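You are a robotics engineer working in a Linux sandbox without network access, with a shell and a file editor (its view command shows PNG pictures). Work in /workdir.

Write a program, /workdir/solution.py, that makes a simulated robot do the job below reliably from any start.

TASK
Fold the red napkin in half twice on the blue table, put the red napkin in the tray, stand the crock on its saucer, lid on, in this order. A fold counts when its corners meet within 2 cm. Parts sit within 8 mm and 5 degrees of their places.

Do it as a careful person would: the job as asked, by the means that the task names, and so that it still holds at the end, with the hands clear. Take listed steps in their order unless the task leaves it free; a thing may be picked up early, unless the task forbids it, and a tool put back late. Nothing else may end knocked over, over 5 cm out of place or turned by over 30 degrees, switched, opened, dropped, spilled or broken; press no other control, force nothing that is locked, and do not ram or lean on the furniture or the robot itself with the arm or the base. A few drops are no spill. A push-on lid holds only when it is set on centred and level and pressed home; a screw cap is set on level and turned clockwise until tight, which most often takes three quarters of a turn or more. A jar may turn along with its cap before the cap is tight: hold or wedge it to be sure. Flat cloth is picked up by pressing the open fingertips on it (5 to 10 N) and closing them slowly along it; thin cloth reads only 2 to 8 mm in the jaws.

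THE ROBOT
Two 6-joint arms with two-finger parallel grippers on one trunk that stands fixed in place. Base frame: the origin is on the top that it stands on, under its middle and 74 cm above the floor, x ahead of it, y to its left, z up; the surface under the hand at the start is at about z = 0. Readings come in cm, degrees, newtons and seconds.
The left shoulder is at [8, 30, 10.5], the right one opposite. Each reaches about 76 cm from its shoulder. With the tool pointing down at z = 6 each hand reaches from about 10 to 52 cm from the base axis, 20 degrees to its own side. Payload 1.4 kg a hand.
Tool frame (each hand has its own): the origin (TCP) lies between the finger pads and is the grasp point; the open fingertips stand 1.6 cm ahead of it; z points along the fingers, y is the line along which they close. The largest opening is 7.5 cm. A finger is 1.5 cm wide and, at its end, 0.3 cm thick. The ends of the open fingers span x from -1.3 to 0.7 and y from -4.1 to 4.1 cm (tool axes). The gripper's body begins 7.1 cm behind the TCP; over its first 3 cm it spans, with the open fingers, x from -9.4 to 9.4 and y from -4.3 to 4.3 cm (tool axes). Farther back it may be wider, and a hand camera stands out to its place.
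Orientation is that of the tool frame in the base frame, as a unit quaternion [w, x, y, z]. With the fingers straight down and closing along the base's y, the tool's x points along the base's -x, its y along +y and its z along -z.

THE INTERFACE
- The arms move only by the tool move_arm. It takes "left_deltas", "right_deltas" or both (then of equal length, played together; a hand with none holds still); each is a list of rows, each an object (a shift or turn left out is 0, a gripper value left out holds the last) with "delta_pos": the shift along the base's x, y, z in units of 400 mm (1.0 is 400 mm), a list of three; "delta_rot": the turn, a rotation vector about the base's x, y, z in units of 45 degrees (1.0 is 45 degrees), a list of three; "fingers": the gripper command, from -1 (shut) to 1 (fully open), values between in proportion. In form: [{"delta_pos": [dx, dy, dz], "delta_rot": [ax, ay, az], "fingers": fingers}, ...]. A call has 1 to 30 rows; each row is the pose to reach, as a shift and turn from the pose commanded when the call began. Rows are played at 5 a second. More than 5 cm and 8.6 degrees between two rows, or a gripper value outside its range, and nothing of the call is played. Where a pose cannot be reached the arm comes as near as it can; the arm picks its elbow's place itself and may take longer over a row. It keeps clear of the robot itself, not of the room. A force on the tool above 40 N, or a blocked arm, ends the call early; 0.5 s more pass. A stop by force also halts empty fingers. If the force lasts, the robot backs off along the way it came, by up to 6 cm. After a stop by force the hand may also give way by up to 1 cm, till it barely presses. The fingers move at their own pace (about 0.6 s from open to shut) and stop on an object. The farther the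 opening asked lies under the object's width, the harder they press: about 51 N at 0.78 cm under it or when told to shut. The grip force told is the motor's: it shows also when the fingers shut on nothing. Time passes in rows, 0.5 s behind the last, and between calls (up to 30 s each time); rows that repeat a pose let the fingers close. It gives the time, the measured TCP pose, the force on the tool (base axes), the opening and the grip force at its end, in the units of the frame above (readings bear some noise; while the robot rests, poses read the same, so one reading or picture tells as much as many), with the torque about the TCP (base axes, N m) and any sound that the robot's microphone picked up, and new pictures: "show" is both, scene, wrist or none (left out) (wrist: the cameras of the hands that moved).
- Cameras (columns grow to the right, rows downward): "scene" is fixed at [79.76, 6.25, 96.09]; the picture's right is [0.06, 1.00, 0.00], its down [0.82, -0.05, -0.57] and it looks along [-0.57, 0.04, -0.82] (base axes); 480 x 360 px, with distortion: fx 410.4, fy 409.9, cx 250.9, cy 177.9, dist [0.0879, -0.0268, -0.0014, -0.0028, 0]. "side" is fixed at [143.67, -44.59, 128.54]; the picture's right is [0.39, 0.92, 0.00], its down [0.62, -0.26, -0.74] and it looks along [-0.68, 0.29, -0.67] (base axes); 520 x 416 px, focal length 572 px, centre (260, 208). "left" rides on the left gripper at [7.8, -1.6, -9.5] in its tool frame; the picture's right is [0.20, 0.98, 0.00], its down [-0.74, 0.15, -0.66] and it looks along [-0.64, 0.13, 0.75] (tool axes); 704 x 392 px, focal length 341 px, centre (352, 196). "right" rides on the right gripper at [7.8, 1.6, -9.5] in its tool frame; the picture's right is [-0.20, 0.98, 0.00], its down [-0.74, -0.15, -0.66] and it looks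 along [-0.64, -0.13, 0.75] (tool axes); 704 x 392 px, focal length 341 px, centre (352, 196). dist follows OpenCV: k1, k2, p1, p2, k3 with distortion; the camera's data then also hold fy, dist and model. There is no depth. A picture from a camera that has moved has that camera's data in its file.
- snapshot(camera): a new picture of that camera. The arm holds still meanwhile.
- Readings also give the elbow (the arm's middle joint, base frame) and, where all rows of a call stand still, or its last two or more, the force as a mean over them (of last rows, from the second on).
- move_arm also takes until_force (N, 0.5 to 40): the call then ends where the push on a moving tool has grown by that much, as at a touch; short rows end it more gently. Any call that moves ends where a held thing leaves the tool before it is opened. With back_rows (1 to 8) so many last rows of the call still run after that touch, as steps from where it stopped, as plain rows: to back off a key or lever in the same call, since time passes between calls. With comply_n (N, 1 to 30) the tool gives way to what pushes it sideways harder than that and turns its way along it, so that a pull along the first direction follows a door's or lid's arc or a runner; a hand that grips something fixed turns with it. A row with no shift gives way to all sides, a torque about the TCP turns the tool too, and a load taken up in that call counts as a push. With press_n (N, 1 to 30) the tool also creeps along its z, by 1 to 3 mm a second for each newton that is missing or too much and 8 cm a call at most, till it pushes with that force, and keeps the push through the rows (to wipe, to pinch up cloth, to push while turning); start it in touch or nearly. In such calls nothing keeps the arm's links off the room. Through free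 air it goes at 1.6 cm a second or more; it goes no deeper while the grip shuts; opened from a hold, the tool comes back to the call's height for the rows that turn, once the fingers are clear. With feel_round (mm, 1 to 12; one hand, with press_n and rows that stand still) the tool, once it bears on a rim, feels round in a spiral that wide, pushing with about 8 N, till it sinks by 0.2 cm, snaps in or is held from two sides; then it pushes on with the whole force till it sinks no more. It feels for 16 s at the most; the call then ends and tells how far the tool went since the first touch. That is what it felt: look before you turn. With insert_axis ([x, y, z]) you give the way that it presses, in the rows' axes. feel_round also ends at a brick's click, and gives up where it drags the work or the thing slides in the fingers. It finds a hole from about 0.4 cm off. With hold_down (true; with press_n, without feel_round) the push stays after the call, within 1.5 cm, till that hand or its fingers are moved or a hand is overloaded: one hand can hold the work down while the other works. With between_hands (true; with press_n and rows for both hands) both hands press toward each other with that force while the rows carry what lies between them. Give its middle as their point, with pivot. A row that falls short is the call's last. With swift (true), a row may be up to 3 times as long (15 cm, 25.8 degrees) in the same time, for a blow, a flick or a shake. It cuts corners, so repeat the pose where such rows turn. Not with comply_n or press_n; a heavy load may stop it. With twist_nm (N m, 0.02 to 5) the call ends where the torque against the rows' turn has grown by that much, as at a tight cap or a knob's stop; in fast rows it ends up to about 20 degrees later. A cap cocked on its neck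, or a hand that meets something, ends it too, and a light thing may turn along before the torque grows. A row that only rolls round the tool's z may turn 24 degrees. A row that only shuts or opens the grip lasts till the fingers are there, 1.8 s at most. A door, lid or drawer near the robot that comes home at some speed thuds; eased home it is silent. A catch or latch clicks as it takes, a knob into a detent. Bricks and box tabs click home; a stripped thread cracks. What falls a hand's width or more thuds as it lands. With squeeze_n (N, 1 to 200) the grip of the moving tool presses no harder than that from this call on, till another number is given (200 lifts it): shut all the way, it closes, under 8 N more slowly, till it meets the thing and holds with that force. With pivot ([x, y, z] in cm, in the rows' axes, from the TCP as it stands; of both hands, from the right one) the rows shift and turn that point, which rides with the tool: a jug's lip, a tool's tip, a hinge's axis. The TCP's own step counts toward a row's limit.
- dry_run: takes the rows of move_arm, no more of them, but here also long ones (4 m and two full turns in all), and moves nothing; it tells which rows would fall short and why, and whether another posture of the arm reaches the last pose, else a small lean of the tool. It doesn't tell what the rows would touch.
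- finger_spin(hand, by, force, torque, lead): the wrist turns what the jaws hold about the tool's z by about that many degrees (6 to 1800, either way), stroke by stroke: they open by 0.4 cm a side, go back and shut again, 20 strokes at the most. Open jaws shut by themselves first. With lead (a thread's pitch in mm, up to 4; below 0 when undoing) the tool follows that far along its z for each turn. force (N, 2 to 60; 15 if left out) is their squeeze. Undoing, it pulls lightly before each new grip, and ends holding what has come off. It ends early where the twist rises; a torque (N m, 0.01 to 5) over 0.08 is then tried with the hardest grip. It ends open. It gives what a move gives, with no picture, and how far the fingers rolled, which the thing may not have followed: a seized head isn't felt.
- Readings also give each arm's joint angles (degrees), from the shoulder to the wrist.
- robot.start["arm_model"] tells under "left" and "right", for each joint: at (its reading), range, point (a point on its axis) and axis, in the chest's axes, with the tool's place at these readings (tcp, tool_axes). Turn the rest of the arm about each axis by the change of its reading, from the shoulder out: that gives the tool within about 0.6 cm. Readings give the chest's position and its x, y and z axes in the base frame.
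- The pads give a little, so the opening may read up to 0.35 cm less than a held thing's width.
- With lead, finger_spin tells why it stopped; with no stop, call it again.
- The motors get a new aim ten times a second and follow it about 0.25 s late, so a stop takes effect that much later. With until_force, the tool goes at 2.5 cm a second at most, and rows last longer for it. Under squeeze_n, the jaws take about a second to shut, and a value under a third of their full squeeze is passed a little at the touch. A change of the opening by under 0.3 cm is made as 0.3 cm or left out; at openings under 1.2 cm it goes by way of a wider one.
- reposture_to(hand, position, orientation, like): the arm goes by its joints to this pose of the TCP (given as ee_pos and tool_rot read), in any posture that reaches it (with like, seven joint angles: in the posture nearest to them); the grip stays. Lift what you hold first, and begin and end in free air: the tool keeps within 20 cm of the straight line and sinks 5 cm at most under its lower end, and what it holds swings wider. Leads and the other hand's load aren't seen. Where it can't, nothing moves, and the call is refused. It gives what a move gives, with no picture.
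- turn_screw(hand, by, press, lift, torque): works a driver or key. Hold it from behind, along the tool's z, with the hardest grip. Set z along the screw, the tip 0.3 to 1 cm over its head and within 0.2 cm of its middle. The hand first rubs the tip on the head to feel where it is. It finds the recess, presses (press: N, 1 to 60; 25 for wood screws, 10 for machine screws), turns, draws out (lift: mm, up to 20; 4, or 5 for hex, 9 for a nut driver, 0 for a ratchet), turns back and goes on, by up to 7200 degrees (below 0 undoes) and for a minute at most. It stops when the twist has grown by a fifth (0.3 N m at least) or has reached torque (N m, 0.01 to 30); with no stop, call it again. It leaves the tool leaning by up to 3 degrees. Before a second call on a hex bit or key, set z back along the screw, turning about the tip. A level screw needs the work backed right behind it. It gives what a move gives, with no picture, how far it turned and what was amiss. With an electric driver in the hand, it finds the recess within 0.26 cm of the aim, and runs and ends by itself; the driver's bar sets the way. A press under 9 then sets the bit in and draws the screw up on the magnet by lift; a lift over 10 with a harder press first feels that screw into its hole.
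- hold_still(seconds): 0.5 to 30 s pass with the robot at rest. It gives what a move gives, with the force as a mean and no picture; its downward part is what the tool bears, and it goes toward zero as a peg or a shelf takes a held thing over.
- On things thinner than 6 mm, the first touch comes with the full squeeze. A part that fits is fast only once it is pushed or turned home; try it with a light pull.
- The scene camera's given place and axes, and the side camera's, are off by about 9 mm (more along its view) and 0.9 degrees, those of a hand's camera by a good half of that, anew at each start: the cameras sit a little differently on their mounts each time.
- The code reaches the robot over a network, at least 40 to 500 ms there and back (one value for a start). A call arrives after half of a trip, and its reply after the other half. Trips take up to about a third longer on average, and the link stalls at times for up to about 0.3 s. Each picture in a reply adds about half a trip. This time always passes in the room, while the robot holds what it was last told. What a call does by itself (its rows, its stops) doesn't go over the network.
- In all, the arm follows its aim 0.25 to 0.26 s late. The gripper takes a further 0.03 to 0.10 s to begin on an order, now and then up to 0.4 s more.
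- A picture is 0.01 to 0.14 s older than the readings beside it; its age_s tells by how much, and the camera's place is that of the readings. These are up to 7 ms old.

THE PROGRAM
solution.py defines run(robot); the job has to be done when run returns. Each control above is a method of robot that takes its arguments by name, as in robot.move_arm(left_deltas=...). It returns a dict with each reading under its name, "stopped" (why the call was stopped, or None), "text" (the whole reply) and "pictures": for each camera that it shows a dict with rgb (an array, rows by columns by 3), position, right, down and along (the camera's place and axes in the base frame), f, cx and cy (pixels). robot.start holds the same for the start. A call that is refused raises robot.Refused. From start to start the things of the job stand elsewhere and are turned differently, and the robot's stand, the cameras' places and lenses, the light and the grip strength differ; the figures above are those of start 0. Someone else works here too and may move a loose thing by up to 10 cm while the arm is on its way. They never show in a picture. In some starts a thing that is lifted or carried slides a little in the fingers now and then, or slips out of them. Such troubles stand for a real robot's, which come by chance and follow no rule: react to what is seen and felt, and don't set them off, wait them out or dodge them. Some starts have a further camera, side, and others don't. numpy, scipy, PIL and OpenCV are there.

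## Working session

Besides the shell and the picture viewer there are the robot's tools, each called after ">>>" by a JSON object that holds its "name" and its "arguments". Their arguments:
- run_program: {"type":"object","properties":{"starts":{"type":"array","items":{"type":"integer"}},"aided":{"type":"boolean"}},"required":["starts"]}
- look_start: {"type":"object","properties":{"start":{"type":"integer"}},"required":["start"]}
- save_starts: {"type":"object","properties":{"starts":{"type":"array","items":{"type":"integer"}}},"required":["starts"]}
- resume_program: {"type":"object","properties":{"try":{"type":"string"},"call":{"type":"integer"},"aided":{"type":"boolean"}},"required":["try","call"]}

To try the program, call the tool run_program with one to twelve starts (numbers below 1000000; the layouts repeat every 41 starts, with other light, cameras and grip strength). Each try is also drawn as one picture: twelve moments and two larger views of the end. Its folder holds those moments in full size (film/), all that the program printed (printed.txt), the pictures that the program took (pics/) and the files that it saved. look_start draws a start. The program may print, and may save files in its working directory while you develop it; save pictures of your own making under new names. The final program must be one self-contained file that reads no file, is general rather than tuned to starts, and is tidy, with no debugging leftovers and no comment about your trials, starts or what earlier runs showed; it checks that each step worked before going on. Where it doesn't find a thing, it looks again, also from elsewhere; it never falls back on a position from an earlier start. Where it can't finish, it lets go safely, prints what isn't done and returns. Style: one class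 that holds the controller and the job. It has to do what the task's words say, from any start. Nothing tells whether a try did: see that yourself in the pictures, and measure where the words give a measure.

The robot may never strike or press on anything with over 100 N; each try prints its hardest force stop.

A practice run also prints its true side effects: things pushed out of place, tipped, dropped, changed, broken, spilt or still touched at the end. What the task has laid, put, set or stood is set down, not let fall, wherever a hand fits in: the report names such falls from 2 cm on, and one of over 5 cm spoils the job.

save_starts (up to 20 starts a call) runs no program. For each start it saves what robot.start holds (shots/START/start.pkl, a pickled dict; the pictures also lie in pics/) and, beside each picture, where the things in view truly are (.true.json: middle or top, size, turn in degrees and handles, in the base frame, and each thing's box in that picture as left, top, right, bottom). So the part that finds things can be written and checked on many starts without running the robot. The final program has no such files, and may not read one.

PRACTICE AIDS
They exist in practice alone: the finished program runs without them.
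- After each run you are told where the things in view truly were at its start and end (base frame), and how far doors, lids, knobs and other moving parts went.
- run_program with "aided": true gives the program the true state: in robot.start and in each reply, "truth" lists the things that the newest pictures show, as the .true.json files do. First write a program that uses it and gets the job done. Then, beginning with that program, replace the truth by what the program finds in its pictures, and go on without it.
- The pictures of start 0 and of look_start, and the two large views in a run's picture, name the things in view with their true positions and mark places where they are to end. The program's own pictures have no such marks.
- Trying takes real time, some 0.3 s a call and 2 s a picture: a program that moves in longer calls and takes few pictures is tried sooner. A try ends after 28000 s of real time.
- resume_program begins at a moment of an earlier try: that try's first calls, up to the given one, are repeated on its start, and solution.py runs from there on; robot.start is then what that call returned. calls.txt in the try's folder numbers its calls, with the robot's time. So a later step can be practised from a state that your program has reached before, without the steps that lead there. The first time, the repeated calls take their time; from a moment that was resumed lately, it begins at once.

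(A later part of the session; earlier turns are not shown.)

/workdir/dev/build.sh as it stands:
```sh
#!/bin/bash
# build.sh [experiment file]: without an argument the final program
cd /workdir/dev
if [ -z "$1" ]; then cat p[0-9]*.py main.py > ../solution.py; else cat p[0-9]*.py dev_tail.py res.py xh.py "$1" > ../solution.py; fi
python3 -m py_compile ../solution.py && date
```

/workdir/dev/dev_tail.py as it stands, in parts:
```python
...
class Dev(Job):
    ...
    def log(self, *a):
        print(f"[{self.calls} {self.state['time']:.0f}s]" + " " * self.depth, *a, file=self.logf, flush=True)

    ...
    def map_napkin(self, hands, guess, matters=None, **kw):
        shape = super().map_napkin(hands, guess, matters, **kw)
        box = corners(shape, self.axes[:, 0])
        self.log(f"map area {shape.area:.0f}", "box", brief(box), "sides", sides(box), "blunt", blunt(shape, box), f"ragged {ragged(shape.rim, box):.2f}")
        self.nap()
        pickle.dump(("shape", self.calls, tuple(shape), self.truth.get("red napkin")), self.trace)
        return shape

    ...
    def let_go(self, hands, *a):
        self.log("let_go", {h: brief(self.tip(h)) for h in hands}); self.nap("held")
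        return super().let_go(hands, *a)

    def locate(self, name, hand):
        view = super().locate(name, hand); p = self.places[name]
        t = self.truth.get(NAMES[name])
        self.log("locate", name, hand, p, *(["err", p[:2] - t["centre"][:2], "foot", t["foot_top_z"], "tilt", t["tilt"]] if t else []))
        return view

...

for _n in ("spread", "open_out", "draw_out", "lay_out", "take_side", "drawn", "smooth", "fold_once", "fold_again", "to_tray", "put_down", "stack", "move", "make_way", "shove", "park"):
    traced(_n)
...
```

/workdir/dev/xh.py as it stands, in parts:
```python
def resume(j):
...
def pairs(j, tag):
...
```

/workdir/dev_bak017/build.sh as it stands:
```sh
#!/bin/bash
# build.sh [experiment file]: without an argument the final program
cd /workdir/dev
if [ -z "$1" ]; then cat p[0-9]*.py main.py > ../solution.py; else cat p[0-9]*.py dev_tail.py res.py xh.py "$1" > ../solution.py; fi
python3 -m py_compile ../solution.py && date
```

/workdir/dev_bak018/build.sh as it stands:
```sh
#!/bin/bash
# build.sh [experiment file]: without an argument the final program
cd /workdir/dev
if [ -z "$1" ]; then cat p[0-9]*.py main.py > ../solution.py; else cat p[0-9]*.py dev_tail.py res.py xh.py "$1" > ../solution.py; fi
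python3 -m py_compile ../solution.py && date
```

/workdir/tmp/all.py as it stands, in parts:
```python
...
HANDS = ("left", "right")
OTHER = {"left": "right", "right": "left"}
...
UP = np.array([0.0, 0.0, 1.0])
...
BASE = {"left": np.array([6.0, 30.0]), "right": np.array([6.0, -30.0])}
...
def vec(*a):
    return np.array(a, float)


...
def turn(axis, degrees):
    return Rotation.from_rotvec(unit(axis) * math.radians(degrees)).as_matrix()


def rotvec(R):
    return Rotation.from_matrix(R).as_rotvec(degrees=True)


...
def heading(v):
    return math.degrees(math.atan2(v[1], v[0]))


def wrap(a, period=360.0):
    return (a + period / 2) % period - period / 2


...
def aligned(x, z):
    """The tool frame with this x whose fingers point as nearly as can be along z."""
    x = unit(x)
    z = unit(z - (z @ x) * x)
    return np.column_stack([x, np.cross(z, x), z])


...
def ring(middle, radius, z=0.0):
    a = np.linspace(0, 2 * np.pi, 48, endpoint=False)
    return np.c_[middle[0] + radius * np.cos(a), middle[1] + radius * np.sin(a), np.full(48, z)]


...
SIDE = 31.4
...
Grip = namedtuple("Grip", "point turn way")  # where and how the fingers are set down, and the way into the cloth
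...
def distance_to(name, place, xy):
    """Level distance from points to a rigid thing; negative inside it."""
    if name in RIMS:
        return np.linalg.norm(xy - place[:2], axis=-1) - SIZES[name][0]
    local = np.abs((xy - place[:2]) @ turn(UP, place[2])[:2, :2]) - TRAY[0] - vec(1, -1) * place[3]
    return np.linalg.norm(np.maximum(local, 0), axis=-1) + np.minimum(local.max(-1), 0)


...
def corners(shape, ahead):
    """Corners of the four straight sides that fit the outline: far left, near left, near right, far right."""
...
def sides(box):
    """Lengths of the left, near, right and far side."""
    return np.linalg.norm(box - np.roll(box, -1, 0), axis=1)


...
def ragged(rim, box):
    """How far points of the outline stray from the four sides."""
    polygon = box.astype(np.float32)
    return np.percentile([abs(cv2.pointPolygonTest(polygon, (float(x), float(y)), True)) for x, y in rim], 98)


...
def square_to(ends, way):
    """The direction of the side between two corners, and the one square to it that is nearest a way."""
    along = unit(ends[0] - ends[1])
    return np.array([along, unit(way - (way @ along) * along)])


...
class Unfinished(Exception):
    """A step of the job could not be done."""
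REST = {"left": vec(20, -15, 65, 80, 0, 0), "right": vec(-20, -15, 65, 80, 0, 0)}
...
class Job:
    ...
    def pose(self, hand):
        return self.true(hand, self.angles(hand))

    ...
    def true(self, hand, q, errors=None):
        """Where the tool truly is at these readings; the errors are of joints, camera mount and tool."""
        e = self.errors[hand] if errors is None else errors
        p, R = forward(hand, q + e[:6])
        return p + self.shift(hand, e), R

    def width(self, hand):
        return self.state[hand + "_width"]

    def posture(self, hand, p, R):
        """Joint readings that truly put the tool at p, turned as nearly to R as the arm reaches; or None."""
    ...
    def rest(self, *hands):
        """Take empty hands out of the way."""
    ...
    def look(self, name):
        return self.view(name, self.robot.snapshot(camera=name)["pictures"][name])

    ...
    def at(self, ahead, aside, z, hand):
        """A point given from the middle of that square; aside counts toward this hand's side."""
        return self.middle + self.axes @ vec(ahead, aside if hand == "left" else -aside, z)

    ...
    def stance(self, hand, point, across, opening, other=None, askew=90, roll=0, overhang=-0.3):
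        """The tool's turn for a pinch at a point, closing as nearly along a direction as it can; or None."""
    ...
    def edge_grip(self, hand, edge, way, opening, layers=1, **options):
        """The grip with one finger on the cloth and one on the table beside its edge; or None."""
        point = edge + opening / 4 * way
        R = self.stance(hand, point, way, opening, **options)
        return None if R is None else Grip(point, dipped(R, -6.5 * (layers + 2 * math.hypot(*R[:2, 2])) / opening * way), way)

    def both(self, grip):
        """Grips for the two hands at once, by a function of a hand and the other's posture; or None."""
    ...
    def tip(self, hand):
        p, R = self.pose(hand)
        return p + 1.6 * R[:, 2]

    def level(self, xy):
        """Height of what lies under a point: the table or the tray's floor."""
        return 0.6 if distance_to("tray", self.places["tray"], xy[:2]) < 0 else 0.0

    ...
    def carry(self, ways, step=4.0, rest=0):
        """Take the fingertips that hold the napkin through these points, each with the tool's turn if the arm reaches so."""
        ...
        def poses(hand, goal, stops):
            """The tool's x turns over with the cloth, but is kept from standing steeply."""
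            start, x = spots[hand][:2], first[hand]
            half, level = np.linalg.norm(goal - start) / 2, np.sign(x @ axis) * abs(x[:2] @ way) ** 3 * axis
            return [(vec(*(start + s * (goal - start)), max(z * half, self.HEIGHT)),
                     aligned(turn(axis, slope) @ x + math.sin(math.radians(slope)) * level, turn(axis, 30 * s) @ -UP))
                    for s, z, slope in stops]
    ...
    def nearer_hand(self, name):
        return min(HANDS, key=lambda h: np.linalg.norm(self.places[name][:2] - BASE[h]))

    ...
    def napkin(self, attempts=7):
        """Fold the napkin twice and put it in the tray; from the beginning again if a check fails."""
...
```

View /workdir/tmp/m.png

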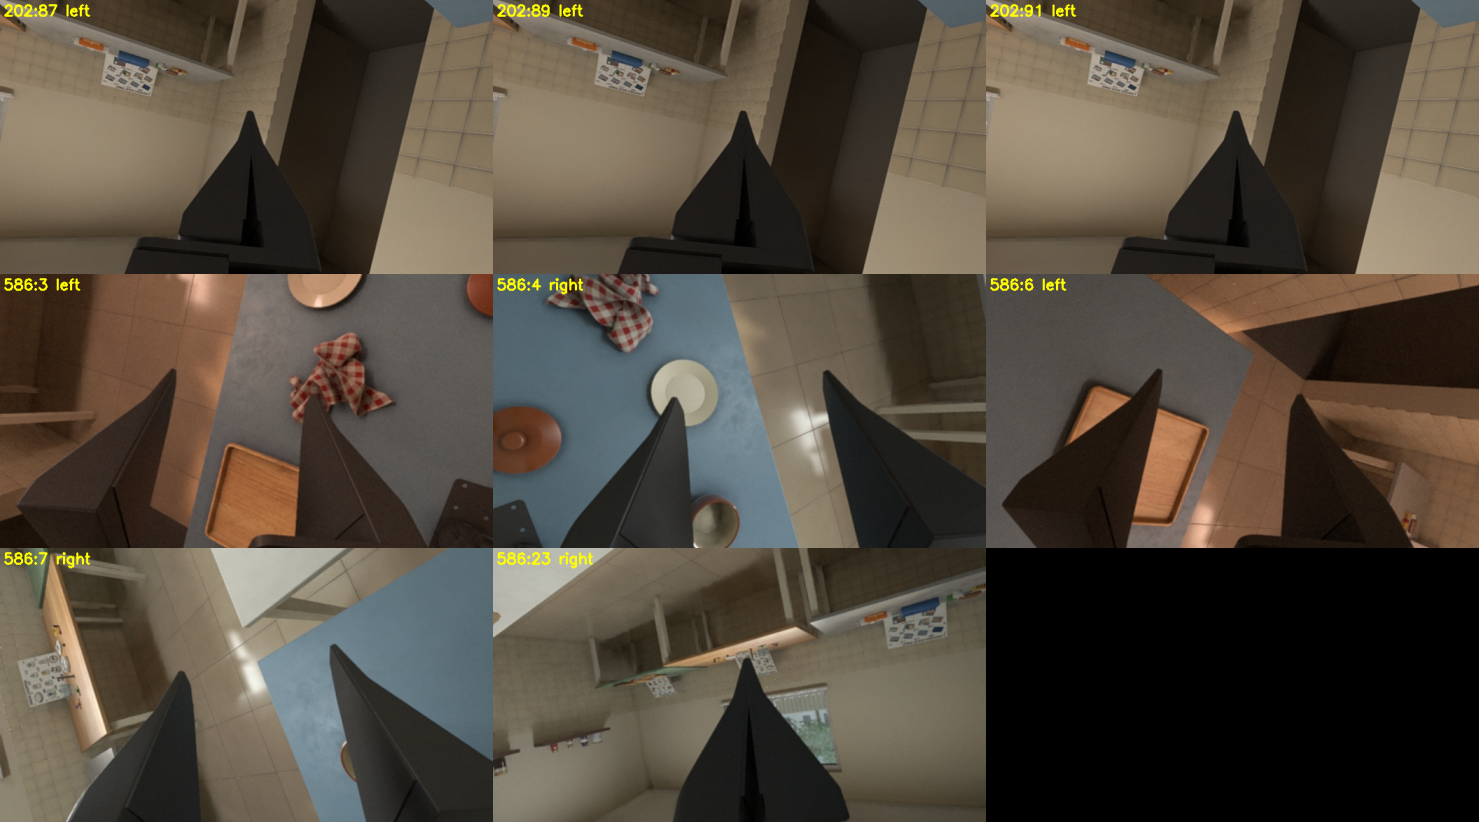

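```bash
cd /workdir; cp dev/p6_fold.py dev_bak018/p6_old.py; cat > dev/p6_fold.py <<'E'

    # ------------------------------------------------------------ folding

    OPENING, WIDE, LEAN, LOW = 4.0, 6.0, 40, 2.0

    def middle_grip(self, hand, point, across, **options):
        """The grip with both fingers on the cloth that raises a fold square to a direction; or None."""
        R = self.stance(hand, point, across, self.WIDE, askew=0, **options)
        return None if R is None else Grip(point, R, np.zeros(2))

    def landing(self, end, way, x):
        """Fingertip poses, with the tool's x about as given, that lay hanging cloth down and draw it along a way to an end."""
        way, end = vec(*way, 0), vec(*end, self.level(end))
        x = np.cross(UP, way) * np.sign(np.cross(UP, way) @ x)
        return [(end - back * way + z * UP, aligned(x, turn(np.cross(UP, way), share * self.LEAN) @ -UP))
                for back, z, share in ((19, 17, 0), (13, 9, 0.5), (7, 4.5, 0.9), (0, self.LOW, 1))]

    def strain(self, hand, stops):
        """By how many degrees the arm must turn the tool away from these fingertip poses."""
        total = 0
        for p, R in stops:
            q = self.posture(hand, p - 1.6 * R[:, 2], R)
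            total += 999 if q is None else np.linalg.norm(rotvec(self.true(hand, q)[1] @ R.T))
        return total

    def lay(self, landings):
        """Lift the napkin by its fold till it hangs, lay it down through these poses and let it go."""
        self.carry({h: [(vec(*self.tip(h)[:2], 19), self.pose(h)[1]), (stops[0][0] + 2 * UP, stops[0][1])]
                    for h, stops in landings.items()}, step=3.0, rest=2)
        self.carry(landings, step=2.2)
        self.release(list(landings))

    def release(self, hands):
        self.let_go(hands, 3.0)

    def folded(self, middle, ahead, length, height):
        """The outline and the corners of the folded napkin."""
        shape = self.map_napkin(HANDS, ring(middle, 0.4 * length + 4, height), sharp=6.0)
        return shape, corners(shape, ahead)

    def check(self, shape, box, length):
        if np.abs(sides(box) - (SIDE / 2, length, SIDE / 2, length)).max() > 1.3 or ragged(shape.rim, box) > 1.0:
            raise Unfinished("the napkin's corners do not meet")

    def halving_grips(self, box):
        """Grips at the two ends of the flat napkin's middle line; or None."""
        ends = np.array([box[0] + box[1], box[2] + box[3]]) / 2
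        along, across = square_to(ends, box[0] - box[1])
        points = dict(zip(HANDS, ends + np.outer((-2.4, 2.4), along)))
        return self.both(lambda h, other: self.middle_grip(h, points[h], across, other=other))

    def fold_once(self, grips):
        """Lift the flat napkin by its middle line, so that its halves hang together, and lay it down; its corners then."""
        self.pinch(grips, self.WIDE, within=0.2)
        if min(map(self.width, HANDS)) <= 0.11:
            raise Unfinished("the napkin could not be pinched")
        span, ahead = np.linalg.norm(self.tip("left") - self.tip("right")), self.axes[:2, 0]
        self.lay({h: self.landing(self.at(-5, span / 2 + 0.3, 0, h)[:2], -ahead, self.pose(h)[1][:, 0]) for h in HANDS})
        shape, box = self.folded(self.middle, ahead, SIDE, 0.6)
        self.check(shape, box, SIDE)
        return box

    def spine_grip(self, hand, middle, way):
        """The grip on the last fold of the quartered napkin, which lies toward a way from its middle; or None."""
        return self.edge_grip(hand, middle + SIDE / 4 * way, -way, 6.0, 3, other=REST[OTHER[hand]], askew=0)

    def fold_again(self, box):
        """Do the same across the doubled napkin, with one hand; its corners then, the two at the new fold in the middle."""
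        along, ahead = square_to(np.array([box[0] + box[1], box[2] + box[3]]), box[0] - box[1])
        point, taker, options = box.mean(0), self.nearer_hand("tray"), []
        for hand in HANDS:
            grip = self.middle_grip(hand, point, along, other=REST[OTHER[hand]])
            for way in (self.axes[:2, 1], -self.axes[:2, 1]) if grip else ():
                for middle in (self.at(u, v, 0, "left")[:2] for u in (-6, 0, 6) for v in (-7, 0, 7)):
                    stops = self.landing(middle + (SIDE / 4 - 3) * way, way, grip.turn[:, 0])
                    awkward = sum(abs(np.linalg.norm(p - BASE[h]) - 33) for p, h in ((point, hand), (middle + SIDE / 4 * way, taker)))
                    options.append((self.strain(hand, stops) / 5 + awkward, len(options), hand, grip, stops, middle, way))
        for _, _, hand, grip, stops, middle, way in sorted(options):
            if self.spine_grip(taker, middle, way):
                break
        else:
            raise Unfinished("the doubled napkin is out of reach")
        self.rest(OTHER[hand])
        self.pinch({hand: grip}, self.WIDE, within=0.15)
        if self.width(hand) <= 0.11:
            raise Unfinished("the doubled napkin could not be pinched")
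        self.lay({hand: stops})
        shape, box = self.folded(middle, -way, SIDE / 2, 1.0)
        self.check(shape, box, SIDE / 2)
        return box

    def to_tray(self, box):
        """Take the quartered napkin by its last fold and lay it in the middle of the tray."""
        hand = self.nearer_hand("tray")
        self.rest(OTHER[hand])
        self.locate("tray", hand)
        tray, out = self.places["tray"], square_to(box[[1, 2]], box[1] - box[0])[1]
        grip = self.spine_grip(hand, box[[1, 2]].mean(0) - SIDE / 4 * out, out)
        if grip is None:
            raise Unfinished("the folded napkin is out of reach")
        options = []
        for way in (turn(UP, tray[2] + 90 * k)[:2, 0] for k in range(4)):
            for x in (vec(-way[1], way[0], 0), vec(way[1], -way[0], 0)):
                stops = self.landing(tray[:2] + (SIDE / 4 - 4) * way, way, x)
                options.append((self.strain(hand, stops) + abs(wrap(heading(x) - heading(grip.turn[:, 0]))) / 5, len(options), stops, way))
        _, _, stops, way = min(options)
        self.pinch({hand: grip}, 6.0)
        if self.width(hand) <= 0.11:
            raise Unfinished("the folded napkin could not be pinched")
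        self.lay({hand: stops})
        shape, box = self.folded(tray[:2], -way, SIDE / 2, 1.6)
        self.check(shape, box, SIDE / 2)
        if distance_to("tray", tray, box).max() > -0.6:
            raise Unfinished("the napkin did not get into the tray")
        return box
E
cat > dev/x13.py <<'E'


def spy(j):
    release, pinch = j.release, j.pinch

    def spy_release(hands):
        pairs(j, "held")
        for h in hands:
            j.log("tip", j.tip(h), j.pose(h)[1][:, 2], j.width(h))
        j.look("scene")
        release(hands)
        pairs(j, "released")

    def spy_pinch(*a, **kw):
        r = pinch(*a, **kw)
        pairs(j, "pinched")
        for h in r:
            j.look(h)
        j.look("scene")
        return r
    j.release, j.pinch, j.check = spy_release, spy_pinch, lambda *a: None


def experiment(j):
    resume(j)
    spy(j)
    j.look("scene")
    pairs(j, "start")
    c = np.array(j.truth["red napkin"]["centre"][:2])
    shape, box = j.folded(c, j.axes[:2, 0], SIDE, 0.6)
    box = j.fold_again(box)
    j.to_tray(box)
E
sed -i 's/"shove", "park"/"lay", "park"/' dev/dev_tail.py; dev/build.sh x13.py
```

```text
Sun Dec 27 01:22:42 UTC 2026
```

>>> {"name": "resume_program", "arguments": {"try": "018_start540", "call": 217, "aided": true}}

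```text
start 540: the program crashed; ended at 302 s after 0 calls; force stops 0; side effects: none; picture: runs/020_start540/film.png
truly, at the start (base frame, cm): red napkin middle [34.6, 15.0, 1.5], its own corners [[41.6, 14.3, 0.1], [35.3, 20.9, 0.1], [25.5, 19.4, 0.3], [29.6, -0.2, 0.3]], 27% lying open; blue table top [19.5, 10.0, 0.0], turned 90.0 degrees; tray tray top [38.0, 45.0, 0.6], turned 90.0 degrees; saucer middle [42.6, -7.2, 0.8], turned -45.0 degrees; soup crock middle [29.2, -28.7, 3.3], turned 82.0 degrees; crock lid middle [17.0, -13.8, 2.0], turned 163.0 degrees; tray middle [38.0, 45.0, 1.1], turned 90.0 degrees
truly, at the end (base frame, cm): red napkin middle [43.2, 17.7, 0.2], its own corners [[48.9, 2.4, 0.4], [48.4, 31.2, 1.2], [51.4, 32.6, 0.3], [50.3, 2.1, 1.1]], 51% lying open; blue table top [19.5, 10.0, 0.0], turned 90.0 degrees; tray tray top [37.0, 47.1, 0.6], turned 83.0 degrees; saucer middle [42.6, -7.2, 0.8], turned -45.0 degrees; soup crock middle [29.2, -28.7, 3.3], turned 82.0 degrees; crock lid middle [17.0, -13.8, 2.0], turned 163.0 degrees; tray middle [37.0, 47.1, 1.1], turned 83.0 degrees
Traceback (most recent call last):
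  File "solution.py", line 1820, in <module>
    traced(_n)
    ~~~~~~^^^^
  File "solution.py", line 1801, in traced
    inner = getattr(Dev, name)
AttributeError: type object 'Dev' has no attribute 'drawn'
```

```bash
cd /workdir; d=$(ls -d runs/* | tail -1); echo $d; cut -c1-220 $d/log.txt | grep -v " nap "
```

```text
runs/020_start540cut: runs/020_start540/log.txt: No such file or directory
```

```bash
cd /workdir; ls dev tmp; wc -l dev/*.py; cat dev/dev_tail.py; cat dev/build.sh
```

```text
dev:
a_core.py
b_exp.py
build.sh
dev_tail.py
main.py
p1_geom.py
p2_vision.py
p3_cloth.py
p4_base.py
p5_spread.py
p6_fold.py
p7_crock.py
p8_job.py
res.py
x1.py
x10.py
x11.py
x12.py
x13.py
x2.py
x3.py
x4.py
x5.py
x6.py
x7.py
x8.py
x9.py
xh.py

tmp:
all.py
cal.pkl
cal1.py
cal2.py
cal3.pkl
cal3.py
cal4.py
cal5.py
cal6.py
col.py
crk.py
crk2.py
crop.py
curl.py
e1.py
e2.py
e3.py
e4.py
e5.py
ear.py
ed.py
f1.py
f2.py
fing.py
flat.py
geo.py
hold.py
inset.py
lay.py
lib.py
m.png
ma.txt
maps.py
mb.txt
mkres.py
mock.py
mockall.sh
mont.py
mv.py
mx.py
ov.py
ov0.png
ov1.png
ov2.png
ov2.py
ov3.png
pic.py
pin.py
pin.txt
pin2.py
pin3.py
pin4.py
reach.py
rep.py
slide.py
sync.py
t.py
top.py
trk.py
undef.py
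w0.txt
w1.txt
wt.py
zone.py
    93 dev/a_core.py
    93 dev/b_exp.py
   175 dev/dev_tail.py
     4 dev/main.py
   132 dev/p1_geom.py
   239 dev/p2_vision.py
   139 dev/p3_cloth.py
   398 dev/p4_base.py
   448 dev/p5_spread.py
   115 dev/p6_fold.py
   155 dev/p7_crock.py
    36 dev/p8_job.py
     2 dev/res.py
    26 dev/x1.py
    88 dev/x10.py
    92 dev/x11.py
    90 dev/x12.py
    32 dev/x13.py
    47 dev/x2.py
    35 dev/x3.py
     4 dev/x4.py
    89 dev/x5.py
   100 dev/x6.py
    51 dev/x7.py
    34 dev/x8.py
    76 dev/x9.py
    43 dev/xh.py
  2836 total


import pickle, time, traceback, os
np.set_printoptions(precision=2, suppress=True, linewidth=200)
NAMES = {"saucer": "saucer", "lid": "crock lid", "crock": "soup crock", "tray": "tray", "napkin": "red napkin"}


class Spy:
    """Passes calls on to the robot and notes what comes back."""
    def __init__(self, robot, job):
        self._r, self._j, self.start, self.Refused = robot, job, robot.start, robot.Refused

    def __getattr__(self, name):
        def call(**kw):
            r = getattr(self._r, name)(**kw)
            self._j.note(name, kw, r)
            return r
        return call


def brief(x):
    if isinstance(x, np.ndarray):
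        return str(np.round(x, 1).tolist()) if x.size < 10 else "..."
    if isinstance(x, dict) and "rgb" in x:
        return "view"
    if isinstance(x, dict):
        return "{" + " ".join(f"{k[0]}:{brief(v)}" for k, v in x.items()) + "}"
    if isinstance(x, Shape):
        return f"shape{x.area:.0f}"
    if isinstance(x, (tuple, list)):
        return "(" + " ".join(brief(v) for v in x if not (isinstance(v, np.ndarray) and v.shape == (3, 3))) + ")"
    if isinstance(x, float):
        return f"{x:.2f}"
    return "" if callable(x) else str(x)


class Dev(Job):
    def __init__(self, robot):
        self.truth, self.calls, self.shots, self.t0, self.depth = {}, 0, 0, time.time(), 0
        self.logf = open("log.txt", "w")
        self.trace = open("trace.pkl", "wb")
        super().__init__(Spy(robot, self))
        self.calls = -1
        self.note("start", {}, robot.start)

    def note(self, name, kw, r):
        self.calls += 1
        for t in r.get("truth") or []:
            old = self.truth.get(t["name"])
            if old and t["name"] in ("saucer", "crock lid", "soup crock", "tray") and np.linalg.norm(np.subtract(old["centre"], t["centre"])) > 0.25:
                self.log("   moved", t["name"], old["centre"], t["centre"], "tilt", t["tilt"])
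            self.truth[t["name"]] = t
        if name not in ("snapshot", "start"):
            extra = [l[:220] for l in r["text"].split("\n") if not l.startswith(("left_", "right_", "time", "chest", "left joints", "right joints", "stops so far"))]
            if extra:
                self.log("   !", name, extra)
            if "left_ee_pos" in r:
                pickle.dump(("move", self.calls, {h: self.aimed(h) for h in HANDS}, {k: v for k, v in r.items() if k not in ("pictures", "text")}), self.trace)

    def log(self, *a):
        print(f"[{self.calls} {self.state['time']:.0f}s]" + " " * self.depth, *a, file=self.logf, flush=True)

    def view(self, name, picture):
        v = super().view(name, picture)
        pickle.dump(("view", self.calls, name, {k: x for k, x in picture.items() if k != "rgb"}, {k: x for k, x in self.state.items() if k not in ("pictures", "text")},
                     {k: x.copy() for k, x in self.errors.items()}, {k: None if x is None else np.array(x) for k, x in self.places.items()}, dict(self.truth)), self.trace)
        self.trace.flush()
        v["call"] = self.calls
        return v

    def say(self, h, tag=""):
        p, R = self.pose(h)
        self.log(tag, h, p, "lag", self.reading(h)[0] - self.aim[h][0], "F", self.state.get(h + "_mean force", self.state[h + "_force"]), "w", self.width(h))

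    def nap(self, tag=""):
        t = self.truth.get("red napkin")
        if t:
            C = np.array(t["own_corners"])
            d = lambda a, b: round(float(np.linalg.norm(C[a] - C[b])), 1)
            self.log("   nap", tag, t["own_corners"], t["lies_open"], t["top_z"], "sides", d(0, 1), d(2, 3), "|", d(1, 2), d(3, 0), "diag", d(0, 2), d(1, 3))
            return C

    def report_places(self):
        self.log("errors", self.errors["left"], self.errors["right"])
        if self.truth:
            self.log("place err", *[f"{n} {self.places[n][:2] - self.truth[NAMES[n]]['centre'][:2]}" for n in STUFF], "yaw", self.places["tray"][2])

    def survey(self):
        super().survey()
        self.report_places()

    def plan_zone(self):
        r = super().plan_zone()
        self.log("zone", self.middle, heading(self.axes[:, 0]), self.near, r)
        pickle.dump(("zone", self.calls, dict(middle=self.middle, axes=self.axes, near=self.near, far=self.far, inside=self.inside)), self.trace)
        return r

    def map_napkin(self, hands, guess, matters=None, **kw):
        shape = super().map_napkin(hands, guess, matters, **kw)
        box = corners(shape, self.axes[:, 0])
        self.log(f"map area {shape.area:.0f}", "box", brief(box), "sides", sides(box), "blunt", blunt(shape, box), f"ragged {ragged(shape.rim, box):.2f}")
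        self.nap()
        pickle.dump(("shape", self.calls, tuple(shape), self.truth.get("red napkin")), self.trace)
        return shape

    def pinch(self, grips, opening, *a, **kw):
        spots = super().pinch(grips, opening, *a, **kw)
        for h in grips:
            R = grips[h][1]
            self.log("pinch", h, brief(grips[h][0]), "at", spots[h], "op", opening, "y", brief(R[:, 1]), "z", brief(R[:, 2]), "w", self.width(h), offs(self, h))
        return spots

    def let_go(self, hands, *a):
        self.log("let_go", {h: brief(self.tip(h)) for h in hands}); self.nap("held")
        return super().let_go(hands, *a)

    def locate(self, name, hand):
        view = super().locate(name, hand); p = self.places[name]
        t = self.truth.get(NAMES[name])
        self.log("locate", name, hand, p, *(["err", p[:2] - t["centre"][:2], "foot", t["foot_top_z"], "tilt", t["tilt"]] if t else []))
        return view

    def watch(self, *a):
        moved = super().watch(*a)
        if moved:
            self.log("WATCH", {n: self.places[n] for n in moved})
        return moved

    def set_down(self, name, hand, *a):
        self.look(hand)
        super().set_down(name, hand, *a)
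        self.say(hand, "down")
        t = self.truth.get(NAMES[name])
        if t:
            self.log("down", t["centre"], t["foot_top_z"], t["tilt"])


def traced(name):
    inner = getattr(Dev, name)

    def call(self, *a, **kw):
        self.log(">", name, *map(brief, a))
        self.depth += 1
        try:
            r = inner(self, *a, **kw)
        except Unfinished as e:
            self.log("X", name, e)
            raise
        finally:
            self.depth -= 1
        if r is not None:
            self.log("<", name, brief(r))
        return r
    setattr(Dev, name, call)


for _n in ("spread", "open_out", "draw_out", "lay_out", "take_side", "drawn", "smooth", "fold_once", "fold_again", "to_tray", "put_down", "stack", "move", "make_way", "lay", "park"):
    traced(_n)


def offs(j, h):
    if "red napkin" not in j.truth:
        return ""
    d = np.linalg.norm(np.array(j.truth["red napkin"]["own_corners"]) - j.tip(h), axis=1)
    return f"corner {d.argmin()} at {d.min():.1f}"


def run(robot):
    job = Dev(robot)
    try:
        experiment(job)
    except Exception:
        job.log(traceback.format_exc())
        print("EXC")
    job.log("real", round(time.time() - job.t0))
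#!/bin/bash
# build.sh [experiment file]: without an argument the final program
cd /workdir/dev
if [ -z "$1" ]; then cat p[0-9]*.py main.py > ../solution.py; else cat p[0-9]*.py dev_tail.py res.py xh.py "$1" > ../solution.py; fi
python3 -m py_compile ../solution.py && date
```

```bash
cd /workdir; cat dev/p6_fold.py; cat dev/x13.py; cat dev/xh.py
```

```text
    # ------------------------------------------------------------ folding

    OPENING, WIDE, LEAN, LOW = 4.0, 6.0, 40, 2.0

    def middle_grip(self, hand, point, across, **options):
        """The grip with both fingers on the cloth that raises a fold square to a direction; or None."""
        R = self.stance(hand, point, across, self.WIDE, askew=0, **options)
        return None if R is None else Grip(point, R, np.zeros(2))

    def landing(self, end, way, x):
        """Fingertip poses, with the tool's x about as given, that lay hanging cloth down and draw it along a way to an end."""
        way, end = vec(*way, 0), vec(*end, self.level(end))
        x = np.cross(UP, way) * np.sign(np.cross(UP, way) @ x)
        return [(end - back * way + z * UP, aligned(x, turn(np.cross(UP, way), share * self.LEAN) @ -UP))
                for back, z, share in ((19, 17, 0), (13, 9, 0.5), (7, 4.5, 0.9), (0, self.LOW, 1))]

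    def strain(self, hand, stops):
        """By how many degrees the arm must turn the tool away from these fingertip poses."""
        total = 0
        for p, R in stops:
            q = self.posture(hand, p - 1.6 * R[:, 2], R)
            total += 999 if q is None else np.linalg.norm(rotvec(self.true(hand, q)[1] @ R.T))
        return total

    def lay(self, landings):
        """Lift the napkin by its fold till it hangs, lay it down through these poses and let it go."""
        self.carry({h: [(vec(*self.tip(h)[:2], 19), self.pose(h)[1]), (stops[0][0] + 2 * UP, stops[0][1])]
                    for h, stops in landings.items()}, step=3.0, rest=2)
        self.carry(landings, step=2.2)
        self.release(list(landings))

    def release(self, hands):
        self.let_go(hands, 3.0)

    def folded(self, middle, ahead, length, height):
        """The outline and the corners of the folded napkin."""
        shape = self.map_napkin(HANDS, ring(middle, 0.4 * length + 4, height), sharp=6.0)
        return shape, corners(shape, ahead)

    def check(self, shape, box, length):
        if np.abs(sides(box) - (SIDE / 2, length, SIDE / 2, length)).max() > 1.3 or ragged(shape.rim, box) > 1.0:
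            raise Unfinished("the napkin's corners do not meet")

    def halving_grips(self, box):
        """Grips at the two ends of the flat napkin's middle line; or None."""
        ends = np.array([box[0] + box[1], box[2] + box[3]]) / 2
        along, across = square_to(ends, box[0] - box[1])
        points = dict(zip(HANDS, ends + np.outer((-2.4, 2.4), along)))
        return self.both(lambda h, other: self.middle_grip(h, points[h], across, other=other))

    def fold_once(self, grips):
        """Lift the flat napkin by its middle line, so that its halves hang together, and lay it down; its corners then."""
        self.pinch(grips, self.WIDE, within=0.2)
        if min(map(self.width, HANDS)) <= 0.11:
            raise Unfinished("the napkin could not be pinched")
        span, ahead = np.linalg.norm(self.tip("left") - self.tip("right")), self.axes[:2, 0]
        self.lay({h: self.landing(self.at(-5, span / 2 + 0.3, 0, h)[:2], -ahead, self.pose(h)[1][:, 0]) for h in HANDS})
        shape, box = self.folded(self.middle, ahead, SIDE, 0.6)
        self.check(shape, box, SIDE)
        return box

    def spine_grip(self, hand, middle, way):
        """The grip on the last fold of the quartered napkin, which lies toward a way from its middle; or None."""
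        return self.edge_grip(hand, middle + SIDE / 4 * way, -way, 6.0, 3, other=REST[OTHER[hand]], askew=0)

    def fold_again(self, box):
        """Do the same across the doubled napkin, with one hand; its corners then, the two at the new fold in the middle."""
        along, ahead = square_to(np.array([box[0] + box[1], box[2] + box[3]]), box[0] - box[1])
        point, taker, options = box.mean(0), self.nearer_hand("tray"), []
        for hand in HANDS:
            grip = self.middle_grip(hand, point, along, other=REST[OTHER[hand]])
            for way in (self.axes[:2, 1], -self.axes[:2, 1]) if grip else ():
                for middle in (self.at(u, v, 0, "left")[:2] for u in (-6, 0, 6) for v in (-7, 0, 7)):
                    stops = self.landing(middle + (SIDE / 4 - 3) * way, way, grip.turn[:, 0])
                    awkward = sum(abs(np.linalg.norm(p - BASE[h]) - 33) for p, h in ((point, hand), (middle + SIDE / 4 * way, taker)))
                    options.append((self.strain(hand, stops) / 5 + awkward, len(options), hand, grip, stops, middle, way))
        for _, _, hand, grip, stops, middle, way in sorted(options):
            if self.spine_grip(taker, middle, way):
                break
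        else:
            raise Unfinished("the doubled napkin is out of reach")
        self.rest(OTHER[hand])
        self.pinch({hand: grip}, self.WIDE, within=0.15)
        if self.width(hand) <= 0.11:
            raise Unfinished("the doubled napkin could not be pinched")
        self.lay({hand: stops})
        shape, box = self.folded(middle, -way, SIDE / 2, 1.0)
        self.check(shape, box, SIDE / 2)
        return box

    def to_tray(self, box):
        """Take the quartered napkin by its last fold and lay it in the middle of the tray."""
        hand = self.nearer_hand("tray")
        self.rest(OTHER[hand])
        self.locate("tray", hand)
        tray, out = self.places["tray"], square_to(box[[1, 2]], box[1] - box[0])[1]
        grip = self.spine_grip(hand, box[[1, 2]].mean(0) - SIDE / 4 * out, out)
        if grip is None:
            raise Unfinished("the folded napkin is out of reach")
        options = []
        for way in (turn(UP, tray[2] + 90 * k)[:2, 0] for k in range(4)):
            for x in (vec(-way[1], way[0], 0), vec(way[1], -way[0], 0)):
                stops = self.landing(tray[:2] + (SIDE / 4 - 4) * way, way, x)
                options.append((self.strain(hand, stops) + abs(wrap(heading(x) - heading(grip.turn[:, 0]))) / 5, len(options), stops, way))
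        _, _, stops, way = min(options)
        self.pinch({hand: grip}, 6.0)
        if self.width(hand) <= 0.11:
            raise Unfinished("the folded napkin could not be pinched")
        self.lay({hand: stops})
        shape, box = self.folded(tray[:2], -way, SIDE / 2, 1.6)
        self.check(shape, box, SIDE / 2)
        if distance_to("tray", tray, box).max() > -0.6:
            raise Unfinished("the napkin did not get into the tray")
        return box


def spy(j):
    release, pinch = j.release, j.pinch

    def spy_release(hands):
        pairs(j, "held")
        for h in hands:
            j.log("tip", j.tip(h), j.pose(h)[1][:, 2], j.width(h))
        j.look("scene")
        release(hands)
        pairs(j, "released")

    def spy_pinch(*a, **kw):
        r = pinch(*a, **kw)
        pairs(j, "pinched")
        for h in r:
            j.look(h)
        j.look("scene")
        return r
    j.release, j.pinch, j.check = spy_release, spy_pinch, lambda *a: None


def experiment(j):
    resume(j)
    spy(j)
    j.look("scene")
    pairs(j, "start")
    c = np.array(j.truth["red napkin"]["centre"][:2])
    shape, box = j.folded(c, j.axes[:2, 0], SIDE, 0.6)
    box = j.fold_again(box)
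    j.to_tray(box)


def resume(j):
    import base64, zlib
    key = min(RESUME, key=lambda k: abs(k[0] - j.state["time"]) + abs(k[1] - j.state["left_ee_pos"][0]))
    d = RESUME[key]
    j.errors = {k: np.array(v) for k, v in d["errors"].items()}
    j.places = {k: None if v is None else np.array(v) for k, v in d["places"].items()}
    j.aim = {h: forward(h, np.array(q)) for h, q in d["aim"].items()}
    j.jaws = {h: 0.0 if j.width(h) < 1.2 else j.width(h) for h in HANDS}
    for k, v in d["zone"].items():
        setattr(j, k, np.array(v) if isinstance(v, list) else v)
    top = np.frombuffer(zlib.decompress(base64.b64decode(d["top"])), np.uint8).reshape(MAP_SHAPE).copy()
    j.inside = cv2.distanceTransform(top, cv2.DIST_L2, 3) * MAP_STEP - 1
    pickle.dump(("zone", j.calls, dict(middle=j.middle, axes=j.axes, near=j.near, far=j.far, inside=j.inside)), j.trace)
    j.log("resume", d["name"], d["k"])
    return d["k"]


def own(j):
    return np.array(j.truth["red napkin"]["own_corners"])


def meet(j):
    C = own(j)
    D = np.linalg.norm(C[:, None] - C[None], axis=2)
    return round(float(min(max(D[0, 1], D[2, 3]), max(D[1, 2], D[3, 0]))), 1), round(float(D.max()), 1)


def ev(j, tag, **kw):
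    pickle.dump(("ev", j.calls, tag, dict(kw, C=own(j), t=j.state["time"])), j.trace)
    j.trace.flush()


def pairs(j, tag):
    C = own(j)
    m = meet(j)
    if m[1] < 12:
        b = C[:, 2].argmin()
        j.log("P", tag, m, *[np.round(c - C[0] * (1, 1, 0), 1) for c in C], "top", j.truth["red napkin"]["top_z"])
    else:
        ps = min(([(0, 1), (3, 2)], [(1, 2), (0, 3)]), key=lambda ps: sum(np.linalg.norm(C[a] - C[b]) for a, b in ps))
        j.log("P", tag, m, *[f"{a}-{b} {np.round(C[a, :2] - C[b, :2], 1)} z {C[a, 2]} {C[b, 2]} at {C[b, :2]}" for a, b in ps], "top", j.truth["red napkin"]["top_z"])
```

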